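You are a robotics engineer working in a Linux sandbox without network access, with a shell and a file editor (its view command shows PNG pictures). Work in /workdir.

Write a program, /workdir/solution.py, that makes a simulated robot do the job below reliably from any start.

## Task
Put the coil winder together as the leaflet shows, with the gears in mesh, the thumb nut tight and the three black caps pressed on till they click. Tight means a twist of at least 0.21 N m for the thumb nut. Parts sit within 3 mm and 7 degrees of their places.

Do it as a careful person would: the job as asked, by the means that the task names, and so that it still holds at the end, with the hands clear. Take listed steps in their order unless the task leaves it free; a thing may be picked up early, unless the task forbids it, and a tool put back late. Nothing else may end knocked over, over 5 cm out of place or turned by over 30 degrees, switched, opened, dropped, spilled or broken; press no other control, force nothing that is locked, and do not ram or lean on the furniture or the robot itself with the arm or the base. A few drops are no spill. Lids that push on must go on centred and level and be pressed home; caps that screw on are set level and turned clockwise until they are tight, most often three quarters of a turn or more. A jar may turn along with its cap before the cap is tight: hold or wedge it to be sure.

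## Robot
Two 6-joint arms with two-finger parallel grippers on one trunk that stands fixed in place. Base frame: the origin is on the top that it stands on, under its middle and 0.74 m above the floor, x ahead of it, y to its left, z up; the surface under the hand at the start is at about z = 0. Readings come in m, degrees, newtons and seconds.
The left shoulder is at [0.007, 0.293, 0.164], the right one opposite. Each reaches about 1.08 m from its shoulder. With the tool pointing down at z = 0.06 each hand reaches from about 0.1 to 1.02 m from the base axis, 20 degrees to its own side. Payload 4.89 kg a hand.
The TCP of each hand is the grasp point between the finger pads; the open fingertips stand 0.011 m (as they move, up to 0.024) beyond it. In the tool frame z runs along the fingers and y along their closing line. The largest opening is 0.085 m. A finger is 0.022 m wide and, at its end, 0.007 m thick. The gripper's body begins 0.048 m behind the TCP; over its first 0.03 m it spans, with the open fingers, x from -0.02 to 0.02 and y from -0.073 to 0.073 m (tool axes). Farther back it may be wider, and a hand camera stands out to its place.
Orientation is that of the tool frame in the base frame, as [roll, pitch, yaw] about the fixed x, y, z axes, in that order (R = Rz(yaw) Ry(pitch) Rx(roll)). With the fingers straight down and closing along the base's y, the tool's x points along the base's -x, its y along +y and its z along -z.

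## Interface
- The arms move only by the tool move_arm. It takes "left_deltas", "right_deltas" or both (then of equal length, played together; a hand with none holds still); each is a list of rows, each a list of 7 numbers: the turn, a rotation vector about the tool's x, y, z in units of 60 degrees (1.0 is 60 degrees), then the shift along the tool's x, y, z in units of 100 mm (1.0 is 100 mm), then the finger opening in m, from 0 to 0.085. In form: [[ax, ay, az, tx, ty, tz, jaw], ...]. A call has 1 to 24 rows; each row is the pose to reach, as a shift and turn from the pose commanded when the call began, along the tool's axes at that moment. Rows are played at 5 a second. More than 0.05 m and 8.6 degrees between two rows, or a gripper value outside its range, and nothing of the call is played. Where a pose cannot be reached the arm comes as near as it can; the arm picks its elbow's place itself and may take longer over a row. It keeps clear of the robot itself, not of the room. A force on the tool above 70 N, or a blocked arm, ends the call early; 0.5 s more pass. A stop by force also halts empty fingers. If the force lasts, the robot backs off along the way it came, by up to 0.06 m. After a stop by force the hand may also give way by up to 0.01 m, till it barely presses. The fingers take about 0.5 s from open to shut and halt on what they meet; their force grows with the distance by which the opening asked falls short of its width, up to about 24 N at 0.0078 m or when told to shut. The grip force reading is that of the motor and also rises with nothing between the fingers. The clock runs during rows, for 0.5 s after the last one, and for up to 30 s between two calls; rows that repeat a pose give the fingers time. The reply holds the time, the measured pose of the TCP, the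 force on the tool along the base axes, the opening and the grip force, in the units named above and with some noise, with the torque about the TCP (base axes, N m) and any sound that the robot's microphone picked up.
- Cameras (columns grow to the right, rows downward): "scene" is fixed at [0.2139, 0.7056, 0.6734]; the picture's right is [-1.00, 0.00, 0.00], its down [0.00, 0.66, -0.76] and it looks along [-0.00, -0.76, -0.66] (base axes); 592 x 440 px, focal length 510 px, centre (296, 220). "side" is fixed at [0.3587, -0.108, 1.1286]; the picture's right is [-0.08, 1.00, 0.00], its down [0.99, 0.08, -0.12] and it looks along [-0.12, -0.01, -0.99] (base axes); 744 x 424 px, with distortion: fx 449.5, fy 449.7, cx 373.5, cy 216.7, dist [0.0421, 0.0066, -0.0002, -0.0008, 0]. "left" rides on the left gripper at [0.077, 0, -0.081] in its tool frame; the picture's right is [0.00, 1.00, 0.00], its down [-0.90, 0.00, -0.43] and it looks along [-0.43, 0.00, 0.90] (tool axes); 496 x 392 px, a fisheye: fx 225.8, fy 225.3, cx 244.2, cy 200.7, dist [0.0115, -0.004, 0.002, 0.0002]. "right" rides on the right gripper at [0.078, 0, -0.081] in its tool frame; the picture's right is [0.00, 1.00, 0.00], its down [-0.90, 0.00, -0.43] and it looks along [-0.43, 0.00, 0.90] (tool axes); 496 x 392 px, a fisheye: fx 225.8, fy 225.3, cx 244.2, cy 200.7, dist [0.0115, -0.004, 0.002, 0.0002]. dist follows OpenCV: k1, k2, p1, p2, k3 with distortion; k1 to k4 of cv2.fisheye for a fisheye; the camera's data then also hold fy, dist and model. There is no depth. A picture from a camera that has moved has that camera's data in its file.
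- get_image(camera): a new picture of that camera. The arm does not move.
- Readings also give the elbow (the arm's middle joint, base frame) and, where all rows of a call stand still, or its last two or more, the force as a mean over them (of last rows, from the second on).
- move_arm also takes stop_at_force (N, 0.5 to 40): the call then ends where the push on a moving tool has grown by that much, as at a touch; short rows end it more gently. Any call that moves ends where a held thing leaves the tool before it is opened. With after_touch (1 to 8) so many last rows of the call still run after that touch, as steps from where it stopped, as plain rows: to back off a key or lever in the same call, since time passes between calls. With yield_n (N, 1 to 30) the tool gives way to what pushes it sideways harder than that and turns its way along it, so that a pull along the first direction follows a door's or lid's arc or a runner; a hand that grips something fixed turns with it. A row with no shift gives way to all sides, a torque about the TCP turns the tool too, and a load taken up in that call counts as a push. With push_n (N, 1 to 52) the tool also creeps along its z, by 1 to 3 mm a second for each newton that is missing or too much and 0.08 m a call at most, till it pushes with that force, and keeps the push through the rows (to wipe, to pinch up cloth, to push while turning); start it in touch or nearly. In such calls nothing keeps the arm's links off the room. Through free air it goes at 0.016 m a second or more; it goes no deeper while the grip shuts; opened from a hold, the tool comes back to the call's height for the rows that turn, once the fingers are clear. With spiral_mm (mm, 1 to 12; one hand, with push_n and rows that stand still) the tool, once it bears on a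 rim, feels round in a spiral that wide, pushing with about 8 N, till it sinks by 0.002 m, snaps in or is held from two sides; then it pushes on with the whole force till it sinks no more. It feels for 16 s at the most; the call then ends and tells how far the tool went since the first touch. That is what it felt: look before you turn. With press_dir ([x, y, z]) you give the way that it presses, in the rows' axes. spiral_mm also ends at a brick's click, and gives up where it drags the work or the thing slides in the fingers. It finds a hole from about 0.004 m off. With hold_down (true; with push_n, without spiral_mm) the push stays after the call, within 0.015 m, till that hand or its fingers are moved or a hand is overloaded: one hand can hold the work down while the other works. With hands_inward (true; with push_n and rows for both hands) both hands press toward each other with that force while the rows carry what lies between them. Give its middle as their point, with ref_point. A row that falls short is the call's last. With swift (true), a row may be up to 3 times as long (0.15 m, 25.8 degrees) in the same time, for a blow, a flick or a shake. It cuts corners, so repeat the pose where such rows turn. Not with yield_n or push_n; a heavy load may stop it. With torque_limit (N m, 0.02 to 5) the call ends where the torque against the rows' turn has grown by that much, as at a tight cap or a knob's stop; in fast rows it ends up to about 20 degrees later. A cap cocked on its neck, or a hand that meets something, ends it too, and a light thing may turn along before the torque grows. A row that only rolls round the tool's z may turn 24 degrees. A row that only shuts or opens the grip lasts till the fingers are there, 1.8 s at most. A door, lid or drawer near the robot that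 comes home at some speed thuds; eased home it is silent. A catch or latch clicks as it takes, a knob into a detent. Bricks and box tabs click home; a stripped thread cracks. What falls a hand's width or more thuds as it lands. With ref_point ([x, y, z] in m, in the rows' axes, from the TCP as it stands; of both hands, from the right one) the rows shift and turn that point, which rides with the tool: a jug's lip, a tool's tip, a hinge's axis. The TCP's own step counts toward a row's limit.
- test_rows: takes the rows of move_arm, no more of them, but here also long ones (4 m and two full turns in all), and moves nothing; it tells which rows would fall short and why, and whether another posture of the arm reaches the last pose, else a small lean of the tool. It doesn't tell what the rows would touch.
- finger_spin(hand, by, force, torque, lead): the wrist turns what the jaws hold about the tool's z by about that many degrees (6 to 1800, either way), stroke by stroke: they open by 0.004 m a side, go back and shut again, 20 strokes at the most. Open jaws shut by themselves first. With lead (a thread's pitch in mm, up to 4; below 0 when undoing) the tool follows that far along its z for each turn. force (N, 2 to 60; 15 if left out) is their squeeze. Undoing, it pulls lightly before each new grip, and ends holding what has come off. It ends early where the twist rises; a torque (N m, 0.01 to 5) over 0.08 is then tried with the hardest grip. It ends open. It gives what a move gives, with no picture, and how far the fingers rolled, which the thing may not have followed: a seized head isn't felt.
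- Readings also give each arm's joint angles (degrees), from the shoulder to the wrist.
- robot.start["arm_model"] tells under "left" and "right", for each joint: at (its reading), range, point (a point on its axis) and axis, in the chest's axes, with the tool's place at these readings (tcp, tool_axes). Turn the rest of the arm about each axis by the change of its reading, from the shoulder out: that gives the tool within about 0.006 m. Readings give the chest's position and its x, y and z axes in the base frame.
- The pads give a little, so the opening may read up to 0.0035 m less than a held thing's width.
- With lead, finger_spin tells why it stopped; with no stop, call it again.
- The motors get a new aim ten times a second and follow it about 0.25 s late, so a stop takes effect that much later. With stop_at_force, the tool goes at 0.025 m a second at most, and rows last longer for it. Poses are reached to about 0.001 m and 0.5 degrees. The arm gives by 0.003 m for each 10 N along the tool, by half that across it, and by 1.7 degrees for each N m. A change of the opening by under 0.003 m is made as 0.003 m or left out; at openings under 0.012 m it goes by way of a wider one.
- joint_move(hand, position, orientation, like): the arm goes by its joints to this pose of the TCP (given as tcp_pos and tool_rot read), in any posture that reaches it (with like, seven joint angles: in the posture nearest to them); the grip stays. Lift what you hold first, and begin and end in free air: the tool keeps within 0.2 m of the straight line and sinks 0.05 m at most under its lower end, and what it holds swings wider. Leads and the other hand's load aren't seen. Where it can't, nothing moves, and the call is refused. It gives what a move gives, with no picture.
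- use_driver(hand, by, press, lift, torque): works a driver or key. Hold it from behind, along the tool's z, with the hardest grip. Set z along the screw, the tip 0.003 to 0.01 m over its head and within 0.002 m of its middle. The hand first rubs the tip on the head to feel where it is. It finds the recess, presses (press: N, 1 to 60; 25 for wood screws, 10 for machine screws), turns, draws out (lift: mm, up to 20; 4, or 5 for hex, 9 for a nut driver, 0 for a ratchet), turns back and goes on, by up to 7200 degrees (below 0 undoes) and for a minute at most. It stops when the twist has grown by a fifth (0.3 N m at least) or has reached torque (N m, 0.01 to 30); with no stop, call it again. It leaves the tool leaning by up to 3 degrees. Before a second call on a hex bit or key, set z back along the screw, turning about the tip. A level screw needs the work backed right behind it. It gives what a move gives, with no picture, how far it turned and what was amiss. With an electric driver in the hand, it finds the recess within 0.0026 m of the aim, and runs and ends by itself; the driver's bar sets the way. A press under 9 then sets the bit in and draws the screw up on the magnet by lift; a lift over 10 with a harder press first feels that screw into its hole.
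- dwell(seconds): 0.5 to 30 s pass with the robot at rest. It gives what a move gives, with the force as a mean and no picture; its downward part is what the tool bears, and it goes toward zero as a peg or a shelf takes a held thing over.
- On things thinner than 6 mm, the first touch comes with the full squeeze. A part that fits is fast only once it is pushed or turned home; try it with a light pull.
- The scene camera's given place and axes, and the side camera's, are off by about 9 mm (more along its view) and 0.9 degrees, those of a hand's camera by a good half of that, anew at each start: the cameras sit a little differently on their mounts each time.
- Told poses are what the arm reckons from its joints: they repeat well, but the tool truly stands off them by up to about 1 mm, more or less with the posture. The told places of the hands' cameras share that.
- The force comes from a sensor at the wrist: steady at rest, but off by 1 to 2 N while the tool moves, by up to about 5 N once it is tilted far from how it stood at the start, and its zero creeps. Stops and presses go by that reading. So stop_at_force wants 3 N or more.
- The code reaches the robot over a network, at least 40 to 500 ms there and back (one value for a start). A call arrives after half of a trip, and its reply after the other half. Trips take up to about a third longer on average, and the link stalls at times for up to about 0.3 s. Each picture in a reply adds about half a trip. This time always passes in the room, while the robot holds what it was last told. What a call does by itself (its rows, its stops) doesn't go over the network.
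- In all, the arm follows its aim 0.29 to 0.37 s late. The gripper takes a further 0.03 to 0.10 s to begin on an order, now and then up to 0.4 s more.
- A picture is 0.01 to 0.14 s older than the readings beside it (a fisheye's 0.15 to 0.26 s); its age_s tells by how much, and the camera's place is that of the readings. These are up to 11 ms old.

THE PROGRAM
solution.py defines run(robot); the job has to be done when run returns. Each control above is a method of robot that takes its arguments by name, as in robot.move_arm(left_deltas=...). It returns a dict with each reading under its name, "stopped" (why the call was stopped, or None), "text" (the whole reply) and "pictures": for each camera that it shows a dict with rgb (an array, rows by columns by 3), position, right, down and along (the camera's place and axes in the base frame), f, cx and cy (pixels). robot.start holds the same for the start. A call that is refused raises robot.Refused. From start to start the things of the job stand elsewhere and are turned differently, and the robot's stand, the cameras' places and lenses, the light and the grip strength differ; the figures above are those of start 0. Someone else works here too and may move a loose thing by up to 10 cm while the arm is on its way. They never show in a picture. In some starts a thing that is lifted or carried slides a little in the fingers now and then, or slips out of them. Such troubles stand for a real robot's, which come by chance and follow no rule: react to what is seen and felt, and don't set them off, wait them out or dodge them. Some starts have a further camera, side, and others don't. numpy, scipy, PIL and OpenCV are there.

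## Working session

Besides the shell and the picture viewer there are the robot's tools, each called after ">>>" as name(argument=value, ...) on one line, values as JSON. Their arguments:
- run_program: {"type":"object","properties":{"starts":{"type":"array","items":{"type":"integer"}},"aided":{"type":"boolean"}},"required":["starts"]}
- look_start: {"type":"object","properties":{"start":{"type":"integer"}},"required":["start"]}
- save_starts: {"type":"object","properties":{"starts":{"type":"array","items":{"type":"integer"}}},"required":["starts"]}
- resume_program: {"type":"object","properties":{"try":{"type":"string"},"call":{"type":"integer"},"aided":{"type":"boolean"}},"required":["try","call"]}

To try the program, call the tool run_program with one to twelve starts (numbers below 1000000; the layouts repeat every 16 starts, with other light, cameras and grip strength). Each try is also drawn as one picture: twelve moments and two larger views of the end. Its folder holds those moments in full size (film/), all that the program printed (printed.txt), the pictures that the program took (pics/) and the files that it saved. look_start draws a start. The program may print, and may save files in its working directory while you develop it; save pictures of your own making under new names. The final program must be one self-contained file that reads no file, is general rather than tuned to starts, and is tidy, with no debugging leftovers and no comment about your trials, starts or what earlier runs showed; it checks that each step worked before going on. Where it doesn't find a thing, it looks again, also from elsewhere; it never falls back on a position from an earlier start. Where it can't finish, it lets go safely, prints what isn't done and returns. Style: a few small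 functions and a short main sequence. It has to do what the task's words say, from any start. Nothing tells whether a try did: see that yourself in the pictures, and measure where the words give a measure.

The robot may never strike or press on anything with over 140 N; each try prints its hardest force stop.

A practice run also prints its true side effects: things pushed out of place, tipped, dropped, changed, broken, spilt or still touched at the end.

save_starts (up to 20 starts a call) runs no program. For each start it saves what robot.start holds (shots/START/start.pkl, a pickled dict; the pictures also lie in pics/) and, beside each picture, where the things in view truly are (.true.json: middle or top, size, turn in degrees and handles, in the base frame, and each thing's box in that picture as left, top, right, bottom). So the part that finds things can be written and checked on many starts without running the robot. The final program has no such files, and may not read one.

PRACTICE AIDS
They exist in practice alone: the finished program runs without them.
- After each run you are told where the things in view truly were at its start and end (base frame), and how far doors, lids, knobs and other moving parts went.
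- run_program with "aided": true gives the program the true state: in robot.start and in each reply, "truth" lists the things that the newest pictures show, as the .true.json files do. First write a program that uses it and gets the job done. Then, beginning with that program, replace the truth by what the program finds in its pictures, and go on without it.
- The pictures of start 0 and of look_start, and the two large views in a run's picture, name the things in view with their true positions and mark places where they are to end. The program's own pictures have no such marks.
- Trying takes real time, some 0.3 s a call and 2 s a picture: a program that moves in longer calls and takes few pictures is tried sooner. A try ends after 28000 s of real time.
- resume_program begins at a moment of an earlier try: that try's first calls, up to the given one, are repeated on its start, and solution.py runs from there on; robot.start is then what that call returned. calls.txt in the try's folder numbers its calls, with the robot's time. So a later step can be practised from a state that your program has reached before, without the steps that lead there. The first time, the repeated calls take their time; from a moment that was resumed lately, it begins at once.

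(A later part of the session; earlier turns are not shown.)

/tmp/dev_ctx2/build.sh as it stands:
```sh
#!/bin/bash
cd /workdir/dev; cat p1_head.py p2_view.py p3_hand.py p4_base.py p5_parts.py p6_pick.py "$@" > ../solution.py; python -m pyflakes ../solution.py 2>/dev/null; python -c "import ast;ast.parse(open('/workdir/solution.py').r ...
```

```bash
cd /workdir/dev; ls -la | head -80; cat build.sh; wc -l p*.py spy.py
```

```text
total 288
drwxr-xr-x 3 agent agent  4096 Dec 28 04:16 .
drwxr-xr-x 8 agent agent  4096 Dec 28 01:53 ..
-rw-r--r-- 1 agent agent  1802 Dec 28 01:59 ba.py
-rw-r--r-- 1 agent agent  3207 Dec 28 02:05 ba2.py
-rw-r--r-- 1 agent agent  1654 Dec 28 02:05 ba3.py
-rwxr-xr-x 1 agent agent   263 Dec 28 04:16 build.sh
-rw-r--r-- 1 agent agent   477 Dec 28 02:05 cal0.pkl
-rw-r--r-- 1 agent agent  3685 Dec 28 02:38 cal7.pkl
-rw-r--r-- 1 agent agent  1219 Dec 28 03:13 common.py
-rw-r--r-- 1 agent agent   608 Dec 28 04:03 drops.py
-rw-r--r-- 1 agent agent  1048 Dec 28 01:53 e1.py
-rw-r--r-- 1 agent agent  1702 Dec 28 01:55 e2.py
-rw-r--r-- 1 agent agent  1201 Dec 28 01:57 e3.py
-rw-r--r-- 1 agent agent  1919 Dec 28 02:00 e4.py
-rw-r--r-- 1 agent agent  1603 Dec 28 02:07 e5.py
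-rw-r--r-- 1 agent agent  1143 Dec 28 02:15 e6.py
-rw-r--r-- 1 agent agent  2498 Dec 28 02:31 e7.py
-rw-r--r-- 1 agent agent   808 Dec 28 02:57 e8.py
-rw-r--r-- 1 agent agent  2383 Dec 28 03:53 e9.py
-rw-r--r-- 1 agent agent  1046 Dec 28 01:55 geo.py
-rw-r--r-- 1 agent agent  1314 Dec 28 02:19 kin.py
-rw-r--r-- 1 agent agent  4512 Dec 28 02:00 lib0.py
-rw-r--r-- 1 agent agent   871 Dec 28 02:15 lib1.py
-rw-r--r-- 1 agent agent  3463 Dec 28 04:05 lie.py
-rwxr-xr-x 1 agent agent   422 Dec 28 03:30 notes.sh
-rw-r--r-- 1 agent agent   482 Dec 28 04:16 offline.py
drwxr-xr-x 2 agent agent  4096 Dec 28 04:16 old3
-rw-r--r-- 1 agent agent  1017 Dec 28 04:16 p1_head.py
-rw-r--r-- 1 agent agent  6374 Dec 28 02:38 p2_view.py
-rw-r--r-- 1 agent agent  7540 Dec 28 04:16 p3_hand.py
-rw-r--r-- 1 agent agent  3020 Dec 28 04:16 p4_base.py
-rw-r--r-- 1 agent agent  7499 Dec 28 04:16 p5_parts.py
-rw-r--r-- 1 agent agent  8747 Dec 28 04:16 p6_pick.py
-rw-r--r-- 1 agent agent 10860 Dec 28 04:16 p7_fallen.py
-rw-r--r-- 1 agent agent  7931 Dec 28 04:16 p8_fit.py
-rw-r--r-- 1 agent agent  1400 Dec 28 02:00 prof.py
-rw-r--r-- 1 agent agent   556 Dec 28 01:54 show.py
-rw-r--r-- 1 agent agent  4019 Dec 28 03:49 spy.py
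-rw-r--r-- 1 agent agent   806 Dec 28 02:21 t1.py
-rw-r--r-- 1 agent agent   826 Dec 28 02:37 t10.py
-rw-r--r-- 1 agent agent   427 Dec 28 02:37 t11.py
-rw-r--r-- 1 agent agent   669 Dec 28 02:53 t12.py
-rw-r--r-- 1 agent agent  1823 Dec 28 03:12 t13.py
-rw-r--r-- 1 agent agent   928 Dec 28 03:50 t14.py
-rw-r--r-- 1 agent agent   534 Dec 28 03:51 t15.py
-rw-r--r-- 1 agent agent   474 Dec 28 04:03 t16.py
-rw-r--r-- 1 agent agent   383 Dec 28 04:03 t17.py
-rw-r--r-- 1 agent agent   744 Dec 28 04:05 t18.py
-rw-r--r-- 1 agent agent   732 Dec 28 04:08 t19.py
-rw-r--r-- 1 agent agent   257 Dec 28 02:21 t2.py
-rw-r--r-- 1 agent agent  1770 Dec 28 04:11 t20.py
-rw-r--r-- 1 agent agent  1612 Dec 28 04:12 t21.py
-rw-r--r-- 1 agent agent  1160 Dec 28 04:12 t22.py
-rw-r--r-- 1 agent agent  1288 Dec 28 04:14 t23.py
-rw-r--r-- 1 agent agent   646 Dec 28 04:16 t24.py
-rw-r--r-- 1 agent agent   780 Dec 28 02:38 t3.py
-rw-r--r-- 1 agent agent   969 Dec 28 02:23 t4.py
-rw-r--r-- 1 agent agent  1341 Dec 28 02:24 t5.py
-rw-r--r-- 1 agent agent  1591 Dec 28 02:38 t6.py
-rw-r--r-- 1 agent agent   737 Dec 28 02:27 t7.py
-rw-r--r-- 1 agent agent  1222 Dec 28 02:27 t8.py
-rw-r--r-- 1 agent agent  1757 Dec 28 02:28 t9.py
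-rw-r--r-- 1 agent agent   994 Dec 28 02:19 walls.py
#!/bin/bash
cd /workdir/dev; cat p1_head.py p2_view.py p3_hand.py p4_base.py p5_parts.py p6_pick.py p7_fallen.py p8_fit.py "$@" > ../solution.py; python -m pyflakes ../solution.py 2>/dev/null; python -c "import ast;ast.parse(open('/workdir/solution.py').read())"
   42 p1_head.py
  129 p2_view.py
  154 p3_hand.py
   63 p4_base.py
  145 p5_parts.py
  201 p6_pick.py
  203 p7_fallen.py
  188 p8_fit.py
   24 prof.py
   60 spy.py
 1209 total
```

```bash
cd /workdir/dev; cat p1_head.py p2_view.py p3_hand.py
```

```text
"""Assembles the coil winder in the order of its leaflet. Lengths in metres, angles in degrees."""
from dataclasses import dataclass
from itertools import chain, product

import cv2
import numpy as np
from scipy.ndimage import map_coordinates
from scipy.optimize import least_squares, minimize
from scipy.spatial.transform import Rotation

UP = np.array([0.0, 0.0, 1.0])
OPEN = 0.085
CLEAR = 0.135                     # height of the TCP at which an empty hand clears all the work


class Trouble(Exception):
    """A step did not work out."""


def turn(yaw):
    return Rotation.from_euler("z", yaw, degrees=True)


def heading(yaw):
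    return np.array([np.cos(np.radians(yaw)), np.sin(np.radians(yaw)), 0.0])


def bearing(vector):
    return np.degrees(np.arctan2(vector[1], vector[0]))


def wrap(angle, period=360.0):
    return (angle + period / 2) % period - period / 2


def at_height(point, z):
    return np.array([point[0], point[1], z])


def apart(a, b):
    return np.hypot(a[0] - b[0], a[1] - b[1])



# ---------------------------------------------------------------- pictures

LENS = np.array([0.0, -0.0346, -0.1062])      # the lens as seen from the TCP, along the camera's axes


class View:
    """A picture of a hand's fisheye camera, whose place follows from the TCP and the camera's mount."""

    def __init__(self, picture, tcp, mount):
        self.rgb = picture["rgb"].astype(np.float32)
        self.focal = np.array([picture["f"], picture["fy"]])
        self.middle = np.array([picture["cx"], picture["cy"]])
        self.bend = np.r_[np.asarray(picture["dist"])[::-1], 1.0]
        self.tcp = tcp
        self.told_axes = Rotation.from_matrix(np.array([picture[k] for k in ("right", "down", "along")]).T)
        self.remount(mount)

    def remount(self, mount):
        self.place = self.tcp + self.told_axes.apply(LENS + mount[:3])
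        self.axes = (self.told_axes * Rotation.from_rotvec(mount[3:6])).as_matrix()

    def pixels(self, points):
        q = (points - self.place) @ self.axes
        across = np.hypot(q[..., 0], q[..., 1]) + 1e-12
        angle = np.arctan2(across, q[..., 2])
        return self.middle + self.focal * q[..., :2] * (angle * np.polyval(self.bend, angle ** 2) / across)[..., None]

    def free(self, pixels):
        """Which pixels lie in the picture, clear of the open gripper."""
        x, y = np.moveaxis((pixels - self.middle) / self.focal, -1, 0)
        return (np.hypot(x, y) < 1.03) & (pixels[..., 1] > 4) & ((y < 0.08) | ((abs(x) < 0.26) & (y < 0.55)))

    def colours(self, pixels):
        where = [pixels[..., 1], pixels[..., 0]]
        return np.stack([map_coordinates(self.rgb[..., c], where, order=1, mode="nearest") for c in range(3)], -1)

    def plan(self, centre, half, step):
        """The level plane through centre as seen from above: its points, colours and what is in sight."""
        ticks = np.arange(-round(half / step), round(half / step) + 1) * step
        points = centre + np.stack([*np.meshgrid(ticks, ticks), np.zeros((len(ticks),) * 2)], -1)
        pixels = self.pixels(points)
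        return points, self.colours(pixels), self.free(pixels)

    def edges(self, points, tangents, reach):
        """The sharpest change of colour within reach pixels across each point of an outline."""
        start = self.pixels(points)
        along = self.pixels(points + 1e-4 * tangents) - start
        normals = along[:, ::-1] * [1, -1] / np.linalg.norm(along, axis=1)[:, None]
        steps = np.arange(-reach - 1.0, reach + 1.01, 0.25)
        line = self.colours(start[:, None] + steps[:, None] * normals[:, None])
        change = np.linalg.norm(line[:, 6:] - line[:, :-6], axis=2)
        steps = steps[3:-3]
        best = np.clip(change.argmax(1), 1, len(steps) - 2)
        before, peak, after = (change[np.arange(len(best)), best + k] for k in (-1, 0, 1))
        shift = steps[best] + 0.125 * (before - after) / np.minimum(before - 2 * peak + after, -1e-6)
        found = (peak > 7) & (peak >= np.maximum(before, after)) & self.free(start)
        return start + shift[:, None] * normals, normals, found

    def misfit(self, points, edges):
        pixels, normals, found = edges
        return ((self.pixels(points) - pixels) * normals).sum(1)[found]


def circle(radius, z, count=48):
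    angles = np.arange(count) * 2 * np.pi / count
    out = np.stack([np.cos(angles), np.sin(angles), 0 * angles], 1)
    return radius * out + z * UP, np.cross(UP, out)


def line(a, b, z, count):
    a, b = at_height(a, z), at_height(b, z)
    return np.linspace(a, b, count), np.tile((b - a) / np.linalg.norm(b - a), (count, 1))


def joined(outlines):
    return tuple(np.concatenate(parts) for parts in zip(*outlines))


def placed(outline, pose):
    """An outline (points and tangents) put at a pose: x, y, z and yaw."""
    return turn(pose[3]).apply(outline[0]) + pose[:3], turn(pose[3]).apply(outline[1])


def edge_field(colours, seen, blur):
    """The direction of the edge at each point as a complex number of twice its angle; near 0 without an edge."""
    smooth = cv2.GaussianBlur(colours, (0, 0), blur)
    slope = cv2.Sobel(smooth, cv2.CV_32F, 1, 0) + 1j * cv2.Sobel(smooth, cv2.CV_32F, 0, 1)
    field = (slope ** 2).sum(2)
    return seen * field / (abs(field) + (40.0 / blur) ** 2)


def outline_match(field, outline, step):
    """How well an outline, put down at each point of a plan, lies along the edges there (1 at best)."""
    points, tangents = outline
    cells = np.round(points[:, :2] / step).astype(int)
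    half = abs(cells).max()
    kernel = np.zeros((2 * half + 1,) * 2, complex)
    np.add.at(kernel, (cells[:, 1] + half, cells[:, 0] + half), -(tangents[:, 0] + 1j * tangents[:, 1]) ** 2)
    return sum(cv2.filter2D(part(field).astype(np.float32), -1, part(kernel).astype(np.float32),
                            borderType=cv2.BORDER_CONSTANT) for part in (np.real, np.imag)) / len(points)


def search(view, outline, foot, half, yaws, step):
    """The pose near foot at which an outline lies best along the edges of a picture."""
    level = foot + np.median(outline[0][:, 2]) * UP
    points, colours, seen = view.plan(level, half + 1.5 * abs(outline[0][:, :2]).max(), step)
    field = edge_field(colours, seen, 1.5)
    near = abs(points - level).max(2) <= half
    scores = []
    for yaw in yaws:
        marks, tangents = placed(outline, np.r_[foot, yaw])
        rays = marks - view.place
        marks = view.place + rays * (level[2] - view.place[2]) / rays[:, 2:]
        scores.append(np.where(near, outline_match(field, (marks - level, tangents), step), -1.0))
    which, row, column = np.unravel_index(np.argmax(scores), np.shape(scores))
    return np.r_[points[row, column, :2], foot[2], yaws[which]]


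def settle(view, outline, pose, reaches, doubt):
    """Slides an outline onto the edges near it, by about doubt; gives its pose, the edges and the share that fits."""
    shift = np.zeros(4)
    for reach in reaches:
        edges = view.edges(*placed(outline, pose + shift * doubt), reach)
        shift = least_squares(lambda s: np.r_[view.misfit(placed(outline, pose + s * doubt)[0], edges), 0.5 * s],
                              shift, loss="cauchy", f_scale=reach / 6, max_nfev=12).x
    pose = pose + shift * doubt
    return pose, edges, np.sum(abs(view.misfit(placed(outline, pose)[0], edges)) < 0.8) / len(outline[0])


# ---------------------------------------------------------------- hands

def tool(yaw, lean=0.0):
    """Fingers down with the camera behind them as seen along yaw; lean swings the wrist that way."""
    return Rotation.from_euler("ZY", [yaw, 180.0 + lean], degrees=True)


def fingertips(opening):
    """How far the fingertips stand beyond the TCP."""
    return 0.011 + 0.93 * (np.sqrt(0.05715 ** 2 - (opening / 2 - 0.0049) ** 2) - 0.04304)


def hull(opening):
    """Points on the fingers, their links, the gripper's body, the wrist and the camera, in the tool frame."""
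    tip, gap = fingertips(opening), opening / 2
    boxes = [((-0.011, 0.011), (gap, gap + 0.008), (tip - 0.03, tip)),
             ((-0.014, 0.014), (gap, gap + 0.025), (-0.048, tip - 0.035)),
             ((-0.02, 0.02), (0.0, 0.073), (-0.09, -0.048)), ((-0.045, 0.045), (0.0, 0.045), (-0.2, -0.1)),
             ((0.04, 0.1), (0.0, 0.025), (-0.1, -0.055))]
    points = np.array([point for box in boxes for point in product(*(np.linspace(*span, 6) for span in box))])
    return np.r_[points, points * [1, -1, 1]]


class Hand:
    def __init__(self, robot, side):
        self.robot, self.side = robot, side
        self.root = at_height(robot.start["arm_model"][side]["point"][0], 0.0)
        self.outward = np.sign(self.root[1])
        self.home = np.array([0.37, 0.025 + 0.315 * self.outward, 0.30])
        self.mount = np.zeros(6)      # correction to the told place of its camera
        self.base = None              # pose of the winder's base as this hand finds it
        self.columns = {}             # what stands in the way, as upright cylinders: x, y, radius and top
        self.survey = None            # its latest picture of the bench from above
        self.mishaps = {}             # where it lost or missed a part
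        self.misses = []              # places and yaws at which a grasp failed
        self.part = None              # what it holds
        self.load = np.zeros(3)       # the foot of that part in the tool frame
        self.slant = 0.0              # the lean at which that part stands upright
        self.askew = 180.0            # the base's yaw less the hand's when that part goes on
        self.jaw = OPEN
        self.clicks = 0
        self.read(robot.start)

    def read(self, reply):
        self.text = reply["text"]
        self.clicks += "snap" in self.text or "click" in self.text
        self.pos = np.array(reply[self.side + "_tcp_pos"], float)
        self.rot = Rotation.from_euler("xyz", reply[self.side + "_tool_rot"], degrees=True)
        self.width = reply[self.side + "_gripper_width"]
        joints = reply[self.side + "_joint angles"]
        wound = self.outward * (joints[6] - joints[0])
        self.yaw = wound + wrap(bearing(self.rot.apply([0, 1, 0])) - 90.0 - wound)
        back = -self.rot.apply(UP)
        self.lean = np.degrees(np.arctan2(back @ heading(self.yaw), back[2]))
        return reply["stopped"]

    @property
    def foot(self):
        return self.pos + self.rot.apply(self.load)

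    def on_base(self, place):
        return self.base[:3] + turn(self.base[3]).apply(place)

    def rows(self, poses):
        """Poses given in the base frame, as the robot takes them."""
        back = self.rot.inv()
        rows = [[*(back * rot).as_rotvec(degrees=True) / 60, *back.apply(pos - self.pos) * 10, self.jaw]
                for pos, rot in poses]
        return {self.side + "_deltas": np.array(rows).tolist()}

    def play(self, poses, **options):
        return self.read(self.robot.move_arm(**self.rows(poses), **options))

    def move(self, pos, yaw=None, lean=0.0, pace=1.0, **options):
        """Goes along a straight line; tells why it was stopped, if it was."""
        goal = np.r_[pos, self.yaw if yaw is None else yaw, lean]
        for _ in range(5):
            start = np.r_[self.pos, self.yaw, self.lean]
            way = goal - start
            count = int(max(np.linalg.norm(way[:3]) / 0.035, np.linalg.norm(way[3:]) / 8.0) / pace) + 1
            marks = start + way * np.minimum(np.arange(1, count + 2) / count, 1)[:24, None]
            stopped = self.play([(m[:3], tool(*m[3:])) for m in marks], **options)
            if stopped or count < 24:
                break
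        return stopped

    def touch(self, pos, lean=0.0):
        """Creeps towards pos until it meets something."""
        return self.move(pos, lean=lean, pace=0.06, stop_at_force=4)

    def go(self, pos, yaw=None, lean=0.0):
        """A move through free air, which has to arrive."""
        stopped = self.move(pos, yaw, lean)
        if stopped or np.linalg.norm(self.pos - pos) > 0.02:
            raise Trouble(stopped or f"a place is out of the {self.side} hand's reach")

    def rise(self, z):
        if self.pos[2] < z - 0.003:
            self.go(at_height(self.pos, z), lean=self.lean)

    def travel(self, pos, yaw, lean=0.0, height=CLEAR):
        """Goes to the given height, across, and up or down to pos."""
        height = max(height, min(pos[2], self.pos[2]))
        if abs(self.pos[2] - height) > 0.003:
            self.go(at_height(self.pos, height), lean=self.lean)
        if lean > self.lean + 5:
            self.go(self.pos, yaw, lean)
        self.go(at_height(pos, height), yaw, lean)
        if abs(pos[2] - height) > 0.003:
            self.go(pos, yaw, lean)

    def still(self, rows=3, **options):
        return self.play([(self.pos, self.rot)] * rows, **options)

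    def grip(self, opening):
        self.jaw = float(np.clip(opening, 0.0, OPEN))
        return self.still()

    def look(self):
        return View(self.robot.get_image(camera=self.side)["pictures"][self.side], self.pos, self.mount)

    def park(self):
        self.jaw = OPEN
        self.travel(self.home, 0.0)

    def can_reach(self, pos, yaw, lean):
        """Not where the arm folds up, comes down low, swings its elbow out beyond its foot or runs out of twist."""
        back = -tool(yaw, lean).apply(UP)
        wrist = pos + 0.242 * back - self.root
        reach = np.hypot(*wrist[:2])
        if not 0.256 < reach < 0.8:
            return False
        ahead = heading(bearing(wrist) + self.outward * np.degrees(np.arcsin(0.134 / reach)))
        tilt = np.arctan2(back @ ahead, back[2])
        out, up = wrist @ ahead - 0.1 * np.cos(tilt), wrist[2] - 0.164 + 0.1 * np.sin(tilt)
        span = np.hypot(out, up)
        rise = np.arctan2(up, out) + np.arccos(min((0.425 ** 2 + span ** 2 - 0.392 ** 2) / (0.85 * span), 1.0))
        return up > 0.01 and self.outward * 0.425 * np.cos(rise) * ahead[1] < 0.058 and abs(yaw - bearing(ahead)) < 160

    def room(self, pos, yaw, lean, opening):
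        """The least gap between the hand at this pose and the winder."""
        points = pos + tool(yaw, lean).apply(hull(opening))
        u, v, z = turn(-self.base[3]).apply(points - self.base[:3]).T
        gaps = [np.max([abs(u) - PLATE_SIZE[0], abs(v) - PLATE_SIZE[1], z - PLATE_SIZE[2]], 0)]
        gaps += [np.maximum(apart(points.T, column) - column[2], z - column[3]) for column in self.columns.values()]
        return np.min(gaps)

    def may_go(self, marks):
        """Asks the robot whether the hand would get through these positions, yaws and leans."""
        path = np.array([np.r_[self.pos, self.yaw, self.lean], *marks])
        steps = np.concatenate([np.linspace(a, b, 4)[1:] for a, b in zip(path, path[1:])])
        return "fall short" not in self.robot.test_rows(**self.rows([(m[:3], tool(*m[3:])) for m in steps]))["text"]
```

```bash
cd /workdir/dev; cat p4_base.py p5_parts.py p6_pick.py
```

```text
# ---------------------------------------------------------------- the base of the winder

PLATE_SIZE = (0.1344, 0.0543, 0.012)          # half its length, half its width and its height
DECK = 0.014


def base_outline():
    """Edges of the base plate, its label and its washers; x runs from the spool to the crank."""
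    length, width, z = PLATE_SIZE
    return joined([line((-0.125, width), (0.125, width), z, 40), line((-0.125, -width), (0.015, -width), z, 24),
                   line((0.103, -width), (0.127, -width), z, 6), line((0.03, -0.0385), (0.09, -0.0385), DECK, 12),
                   *(line((x, 0.018 * s), (x, 0.05 * s), z, 8) for x in (-length, length) for s in (-1, 1)),
                   *(line((x, -0.049), (x, -0.0415), DECK, 3) for x in (0.025, 0.0955))])


def base_edges(view, around, half, yaws):
    """The base as one picture shows it: its pose and edges, or None."""
    pose = search(view, base_outline(), at_height(around, 0.0), half, yaws, 0.002)
    pose, edges, share = settle(view, base_outline(), pose, (7, 4, 2), [0.01, 0.01, 0.01, 3.0])
    return (pose, edges) if share > 0.35 else None


def calibrate(views, sightings):
    """The camera's mount and the base's pose that agree best with all pictures."""
    points = base_outline()
    start = np.r_[np.zeros(6), sightings[0][0][[0, 1, 3]]]

    def misfit(x):
        there = placed(points, [x[6], x[7], 0.0, x[8]])[0]
        for view in views:
            view.remount(x[:6])
        return np.concatenate([view.misfit(there, seen[1]) for view, seen in zip(views, sightings)] + [20 * x[:6]])

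    for loss, scale in (("soft_l1", 1.0), ("cauchy", 0.3)):
        fit = least_squares(misfit, start, loss=loss, f_scale=scale, x_scale=[1e-3] * 8 + [0.3], max_nfev=30)
        start = fit.x
    return fit.x[:6], np.array([fit.x[6], fit.x[7], 0.0, fit.x[8]]), np.median(abs(fit.fun))


def find_base(hand):
    """Finds the base, and from pictures of it how this hand's camera sits on its mount."""
    for x, y in ((0.38, 0.0), (0.38, 0.12), (0.38, -0.12)):
        hand.travel(np.array([x, y, 0.30]), 0.0)
        views = [hand.look()]
        sightings = [base_edges(views[0], (x - 0.08, y), 0.16, np.arange(-130.0, -49.0, 2.0))]
        if sightings[0] is None:
            continue
        rough = sightings[0][0]
        near, far = -0.095 * hand.outward, 0.03 * hand.outward
        for along, yaw in ((far, -90), (near, -90), (near, 0), (far, 0), (far, 90), (near, 90)):
            hand.travel(at_height(rough, 0.0) + turn(rough[3]).apply([along, 0.03 * (yaw == 0), CLEAR]), yaw)
            view = hand.look()
            sighting = base_edges(view, rough, 0.03, rough[3] + np.array([-2.0, 0.0, 2.0]))
            if sighting:
                views.append(view)
                sightings.append(sighting)
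        mount, base, misfit = calibrate(views, sightings)
        if len(views) >= 5 and misfit < 0.5:
            hand.mount, hand.base = mount, base
            return
    raise Trouble("the base was not found")


# ---------------------------------------------------------------- the parts

TRAY = 0.004
PAINTS = {
    "red": lambda r, g, b: r > 1.9 * g,
    "yellow": lambda r, g, b: (r > 0.95 * g) & (r < 1.6 * g) & (b < 0.88 * g) & (r > 80),
    "brass": lambda r, g, b: (r > 0.95 * g) & (r < 1.6 * g) & ((b < 0.88 * g) | (g > 215)) & (r > 80),
    "pink": lambda r, g, b: (r > 0.97 * g) & (r < 1.6 * g) & (b > 0.92 * g) & (b < 1.2 * g) & (r > 150),
    "white": lambda r, g, b: (abs(r - g) < 0.11 * g) & (abs(b - g) < 0.13 * g) & (g > 85),
    "black": lambda r, g, b: (r + b > 1.89 * g) & (r < 1.25 * g) & (b < 130) & ((r > 0.88 * g) | (g < 95)),
    "grey": lambda r, g, b: (r + b > 1.89 * g) & (r < 1.25 * g) & ((r > 0.88 * g) | ((g < 95) & (b < 130))),
    "blue": lambda r, g, b: (r < 0.92 * g) & (b > 1.08 * g),
    "mat": lambda r, g, b: (r < 0.92 * g) & (b < 1.08 * g),
    "ground": lambda r, g, b: r < 0.9 * g,
}


@dataclass(eq=False)
class Part:
    name: str
    paint: str
    radius: float                 # of the face that shows from above
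    face: float                   # height of that face above the part's foot
    rims: tuple                   # its sharp edges
    width: float                  # where the fingers take it
    tips: float                   # height of the fingertips above its foot
    body: tuple = ()              # its shape as cylinders (radius, bottom, top); a fallen part is taken by the first
    lobes: tuple = None           # number, radius and height of its teeth or corners
    skirt: tuple = None           # edges at its foot, which show only from their own side


def rims(*circles):
    return joined([circle(radius, z, round(radius * 2000) + 12) for radius, z in circles])


def square(half, z):
    corners = [half * np.sqrt(2) * heading(yaw) for yaw in range(0, 361, 90)]
    return joined([line(0.9 * a + 0.1 * b, 0.1 * a + 0.9 * b, z, 14) for a, b in zip(corners, corners[1:])])


HUB = rims((0.0097, 0.02), (0.0043, 0.02))
PAD = Part("brake pad", "red", 0.02, 0.008, rims((0.0198, 0.008), (0.0047, 0.008)), 0.04, 0.0015,
           ((0.02, 0.0, 0.008),))
SPOOL = Part("spool", "black", 0.027, 0.04, rims((0.0267, 0.04), (0.005, 0.04)), 0.054, 0.022, ((0.026, 0.0, 0.04),))
PLATE = Part("pressure plate", "yellow", 0.016, 0.008, rims((0.0156, 0.008), (0.0047, 0.008)), 0.032, 0.0015,
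             ((0.016, 0.0, 0.008),))
NUT = Part("thumb nut", "white", 0.015, 0.016, rims((0.0147, 0.016), (0.0045, 0.016)), 0.03, 0.004,
           ((0.015, 0.0, 0.016),))
PULLEY = Part("guide pulley", "pink", 0.017, 0.014, rims((0.0171, 0.014), (0.0044, 0.014)), 0.034, 0.0015,
              ((0.017, 0.0, 0.014),))
PINION = Part("chuck pinion", "brass", 0.008, 0.036, rims((0.008, 0.036), (0.0034, 0.036)), 0.016, 0.018,
              ((0.008, 0.012, 0.036), (0.0135, 0.0, 0.01)), (12, 0.012, 0.01))
IDLER = Part("idler gear", "white", 0.018, 0.012, HUB, 0.02, 0.0115,
             ((0.0195, 0.0, 0.01), (0.01, 0.01, 0.02)), (18, 0.018, 0.01))
CRANK = Part("crank gear", "yellow", 0.026, 0.012, HUB, 0.056, 0.002,
             ((0.0275, 0.0, 0.01), (0.01, 0.01, 0.02)), (26, 0.026, 0.01))
CAP = Part("cap", "black", 0.0085, 0.014, rims((0.0084, 0.0138)), 0.017, 0.003,
           ((0.0085, 0.0, 0.014),), skirt=rims((0.0083, 0.0)))
MANDREL = Part("mandrel", "black", 0.007, 0.0265, None, 0.014, 0.017,
               ((0.0068, 0.0145, 0.0265), (0.0025, 0.0, 0.0145), (0.002, 0.0265, 0.056)))
HOLDER = Part("holder", "black", 0.024, 0.018, square(0.0238, 0.018), 0.048, 0.0,
              lobes=(4, 0.029, 0.018), skirt=square(0.0238, 0.0))
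REVERSIBLE = (PAD, SPOOL, PLATE, NUT, PULLEY)


def painted(colours, paint):
    return PAINTS[paint](*np.moveaxis(colours, -1, 0))


def share_of(view, paint, centre, yaw, along, aside):
    """How much of a level rectangle beside centre is seen to have this colour."""
    grid = np.array(list(product(np.linspace(*along, 25), np.linspace(-aside, aside, 15), [0.0])))
    pixels = view.pixels(centre + turn(yaw).apply(grid))
    return np.mean(painted(view.colours(pixels), paint) & view.free(pixels))


def ring(view, centre, radius, z):
    return view.colours(view.pixels(circle(radius, z, 360)[0] + centre[:3]))


def phase(view, part, foot):
    """The bearing of one of the part's teeth or corners."""
    if not part.lobes:
        return 0.0
    count, radius, z = part.lobes
    within, across, beyond = (ring(view, foot, share * radius, z) for share in (0.78, 1.0, 1.3))
    return -np.degrees(np.angle(np.fft.fft(across @ np.median(within - beyond, 0))[count])) / count


def handle(view, foot):
    """The bearing of the crank's black handle."""
    dark = [painted(ring(view, foot, 0.018, z), "black") for z in (0.014, 0.022, 0.03, 0.038)]
    return np.degrees(np.angle(np.prod(dark, 0) @ np.exp(1j * np.radians(np.arange(360)))))


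def patches(points, marked, sought, radius, bore, least):
    """Where the marks of a plan form a round patch, among the sought points, and how well it stands out."""
    step = apart(points[0, 0], points[0, 1])
    ticks = np.arange(-round(0.05 / step), round(0.05 / step) + 1) * step
    out = np.hypot(*np.meshgrid(ticks, ticks))
    inside, around = (out < radius) & (out >= bore), abs(out - 1.2 * radius - 0.007) < 0.004
    score = sought * cv2.filter2D(marked.astype(np.float32), -1, inside / inside.sum() - around / around.sum())
    for _ in range(12):
        best = np.unravel_index(score.argmax(), score.shape)
        if score[best] < least:
            return
        yield points[best], score[best]
        score[np.linalg.norm(points - points[best], axis=2) < 1.8 * radius] = 0.0


def outline_of(view, part, pose):
    """The edges of a part that show in this view."""
    if part.skirt is None:
        return part.rims
    points, tangents = placed(part.skirt, pose)
    sight = (view.place - points) / np.linalg.norm(view.place - points, axis=1)[:, None]
    facing = (np.cross(tangents, UP) * sight).sum(1) > 0.1
    return joined([part.rims, (part.skirt[0][facing], part.skirt[1][facing])])


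def measure(view, part, foot, reach, doubt):
    """The pose of a part that stands within reach of foot, and the share of its edges that is found there."""
    yaw = phase(view, part, foot)
    outline = outline_of(view, part, np.r_[foot, yaw])
    pose = search(view, outline, foot, reach, yaw + np.array([0, -5, 5] if part is HOLDER else [0]), 0.0007)
    pose, _, share = settle(view, outline, pose, (2.5, 2, 1.5), [*doubt, 2.0])
    return np.r_[pose[:3], phase(view, part, pose)], share


def loose(view, part, centre, half, step):
    """Likely places of a loose part near centre, each with its merit (1 at best), the likeliest first."""
    points, colours, seen = view.plan(at_height(centre, TRAY + part.face), half + 0.05, step)
    sought = seen & (abs(points[..., :2] - centre[:2]).max(2) <= half)
    found = []
    for face, stands_out in patches(points, seen & painted(colours, part.paint), sought, part.radius,
                                    0.0 if part is CAP else 0.004, 0.35):
        foot = at_height(face, TRAY)
        if painted(ring(view, foot, part.radius + 0.03, 0.0), "ground").mean() < 0.55:
            continue
        in_tray = painted(ring(view, foot, 1.2 * part.radius + 0.008, 0.0), "blue").mean() > 0.4
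        pose, share = measure(view, part, at_height(foot, TRAY * in_tray), 0.009, (0.004, 0.004, 0.00001))
        found.append((pose, share * stands_out))
    return sorted(found, key=lambda sight: -sight[1])


# ---------------------------------------------------------------- finding and taking upright parts

LIFT = 0.06
MOST_LEAN = 60.0


def outlooks(hand, near):
    """Pictures of the bench from one place after another, the nearer place first."""
    places = sorted([hand.home, np.array([0.40, hand.base[1], 0.30])], key=lambda place: apart(place, near))
    hand.jaw = OPEN
    for place, yaw in [(place, 0.0) for place in places] + list(product(places, (90.0, -90.0))):
        hand.travel(place, yaw)
        view = hand.look()
        if yaw == 0.0:
            hand.survey = view
        yield view


def off_base(hand, view, part, pose):
    """Is this a part of its own, rather than something that stands on the base?"""
    face = pose[:3] + part.face * UP
    for z in (DECK, 0.04, 0.07, 0.094):
        seen = face + (view.place - face) * (z - face[2]) / (view.place[2] - face[2])
        u, v, _ = turn(-hand.base[3]).apply(seen - hand.base[:3])
        if abs(u) < 0.14 and abs(v) < (0.055 if z == DECK else 0.03):
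            return False
    return True


def standing(hand, part):
    """Places where the part seems to stand: clear sightings at once, doubtful ones after all outlooks."""
    doubtful = []
    for view in outlooks(hand, hand.base if part is HOLDER else hand.home):
        found = [sight for sight in loose(view, part, view.place, 0.3, 0.002) if off_base(hand, view, part, sight[0])]
        note("outlook", [(p[:3].round(3).tolist(), round(m, 2)) for p, m in found[:3]])
        if found and found[0][1] > 0.42:
            yield found.pop(0)[0]
        doubtful += found
    for pose, merit in sorted(doubtful, key=lambda sight: -sight[1])[:3]:
        if merit > 0.3:
            yield pose


def grasp_pose(part, foot, yaw, lean):
    """Where the TCP has to be; a leaning finger takes the part near its lowest corner."""
    aside = 0.008 * min(lean / 30.0, 1.0)
    contact = foot[:3] + (part.tips + (0.011 - aside) * np.sin(np.radians(lean))) * UP
    return contact + tool(yaw, lean).apply([aside, 0.0, -fingertips(part.width)])


def approaches(hand, foot):
    """The yaws and leans with which the hand can take a part here, the handiest first."""
    outward = bearing(foot[:3] - hand.root)
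    for lean in range(0, 45, 4):
        for aside in sorted(range(-90, 91, 15), key=abs):
            if hand.can_reach(at_height(foot, 0.1 if lean else CLEAR), outward + aside, lean):
                yield outward + aside, lean


def first_free(hand, grasp, options):
    """The first of these yaws and leans with which the arm gets to its grasp clear of the robot."""
    for yaw, lean in list(options)[:40]:
        pos = grasp(yaw, lean)
        above = pos - LIFT * tool(yaw, lean).apply(UP)
        if hand.may_go([[*mark, yaw, lean] for mark in (above, pos, pos + LIFT * UP)]):
            return yaw, lean
        note("not free", round(yaw), lean)
    raise Trouble("it lies out of reach")


def clutter(view, contact, width, yaw):
    """How far the places for the two fingers are from plain ground."""
    out, along = np.meshgrid(width / 2 + np.arange(0.004, 0.016, 0.002), np.arange(-0.012, 0.013, 0.002))
    worst = 0.0
    for side in (-1, 1):
        points = contact + np.multiply.outer(side * out, heading(yaw + 90))
        colours = view.colours(view.pixels(points + np.multiply.outer(along, heading(yaw))))
        worst = max(worst, 1.0 - painted(colours, "ground").mean() + colours.std((0, 1)).max() / 60)
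    return max(worst, 0.45)


def hover(hand, part, pose):
    """Goes over a part and looks again, following it if it has moved; gives its pose and the picture, or None."""
    for _ in range(3):
        hand.jaw = OPEN
        yaw, lean = first_free(hand, lambda *angles: grasp_pose(part, pose, *angles), approaches(hand, pose))
        above = grasp_pose(part, pose, yaw, lean) - LIFT * tool(yaw, lean).apply(UP)
        hand.travel(above, yaw, lean, height=0.11 if lean else CLEAR)
        view = hand.look()
        found = loose(view, part, pose, 0.11, 0.0012)
        note("hover", [(p[:3].round(4).tolist(), round(m, 2)) for p, m in found[:3]])
        found = [p for p, merit in found if merit > 0.45 and off_base(hand, view, part, p)]
        if not found:
            break
        aim, pose = pose, min(found, key=lambda p: apart(p, pose))
        if apart(aim, pose) < 0.012:
            return pose, view
    back_out(hand)


def back_out(hand):
    """Comes upright and clear of everything, away from the arm's foot."""
    hand.rise(0.1)
    if apart(hand.pos, hand.root) < 0.29:
        hand.go(at_height(hand.home, CLEAR), lean=hand.lean)
    hand.rise(CLEAR)
    if abs(hand.lean) > 2:
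        hand.go(hand.pos)


def close_on(hand, part, width):
    hand.grip(width - (0.0035 if part is PAD else 0.014))
    return hand.width > hand.jaw + 0.0005


def take(hand, part, foot, yaw, lean):
    hand.jaw = min(part.width + 0.014, OPEN)
    grasp = grasp_pose(part, foot, yaw, lean)
    hand.go(grasp - 0.045 * tool(yaw, lean).apply(UP), yaw, lean)
    if hand.move(grasp, yaw, lean, stop_at_force=5):
        hand.misses.append((foot, yaw))
        raise Trouble("the fingers met something beside it")
    close_on(hand, part, part.width)
    if abs(hand.width - part.width) > 0.0045:
        raise Trouble("it is not in the hand")
    hand.part, hand.slant, hand.askew = part, lean, 180.0
    hand.load = hand.rot.inv().apply(foot[:3] - hand.pos) * [1, 0, 1]


def release(hand):
    hand.grip(hand.width + 0.014)
    hand.part = None
    hand.rise(hand.pos[2] + LIFT)


def bare_spot(hand):
    """A spot beside the base, and a yaw at which the hand has room to lean over it."""
    def roomy(spot, yaw):
        return (share_of(hand.survey, "mat", spot, yaw, (-0.045, 0.045), 0.045)
                + share_of(hand.survey, "ground", spot, yaw, (-0.1, 0.16), 0.06)
                + 0.2 * share_of(hand.survey, "ground", spot, yaw, (0.16, 0.3), 0.06) - 0.05 * apart(spot, hand.home))

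    spots = [hand.on_base([u, v, 0.0]) for u in np.arange(-0.18, 0.181, 0.03) for v in (-0.115, 0.11)]
    options = [(spot, yaw) for spot in spots for yaw in range(-120, 121, 15)
               if hand.can_reach(spot + CLEAR * UP, yaw, 0.0) and hand.can_reach(spot + 0.015 * UP, yaw, MOST_LEAN)]
    for spot, yaw in sorted(options, key=lambda option: -roomy(*option)):
        marks = [[*spot[:2], z, yaw, lean] for z, lean in ((CLEAR, 0.0), (0.07, MOST_LEAN), (0.015, MOST_LEAN))]
        if hand.room(spot + 0.015 * UP, yaw, MOST_LEAN, 0.07) > 0.008 and hand.may_go(marks):
            note("lane", spot.round(3), yaw, round(roomy(spot, yaw), 3))
            return spot, yaw
    raise Trouble("there is no room to set it down")


def put_down(hand):
    """Sets what the hand holds on a bare spot, as near upright as the hand can turn it; gives that spot."""
    back_out(hand)
    spot, yaw = bare_spot(hand)
    lean = np.clip(hand.slant - 90.0 * (hand.part is MANDREL), 0.0, MOST_LEAN)
    pos = spot - tool(yaw, lean).apply(hand.load)
    hand.travel(at_height(pos, CLEAR), yaw)
    hand.go(at_height(pos, 0.07), yaw, lean)
    hand.touch(at_height(pos, 0.005), lean)
    release(hand)
    back_out(hand)
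    return spot


def missed(hand, place, yaw):
    """How often a grasp like this one has failed here."""
    return sum(apart(place, there) < 0.01 and abs(wrap(yaw - tried, 180.0)) < 25 for there, tried in hand.misses)


def grasp_angles(hand, part, pose, view):
    """The yaw and lean for a grasp; the crank is taken with its handle in line with the camera."""
    options = list(approaches(hand, pose))
    if part is CRANK and options[0][1] == 0:
        towards = handle(view, pose)
        return min(((towards + 180 * k, 0) for k in range(-2, 3)), key=lambda option: abs(option[0] - options[0][0]))
    options.sort(key=lambda option: clutter(view, pose[:3] + part.tips * UP, part.width, option[0])
                 + missed(hand, pose, option[0]) + 0.02 * option[1] + 0.001 * abs(option[0] - hand.yaw))
    return first_free(hand, lambda *angles: grasp_pose(part, pose, *angles), options)


def take_upright(hand, part, pose):
    """Takes a part that stands near pose, setting it down in between if it stands too near the arm's foot."""
    for _ in range(2):
        sight = hover(hand, HOLDER if part is MANDREL else part, pose)
        if not sight:
            return
        pose, view = sight
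        if part is MANDREL:
            return take(hand, part, at_height(pose, 0.004), hand.yaw, 0.0)
        yaw, lean = grasp_angles(hand, part, pose, view)
        take(hand, part, pose, yaw, lean)
        if part is CRANK:
            hand.askew = wrap(handle(view, pose) - yaw)
        if not lean:
            return
        pose = put_down(hand)
```

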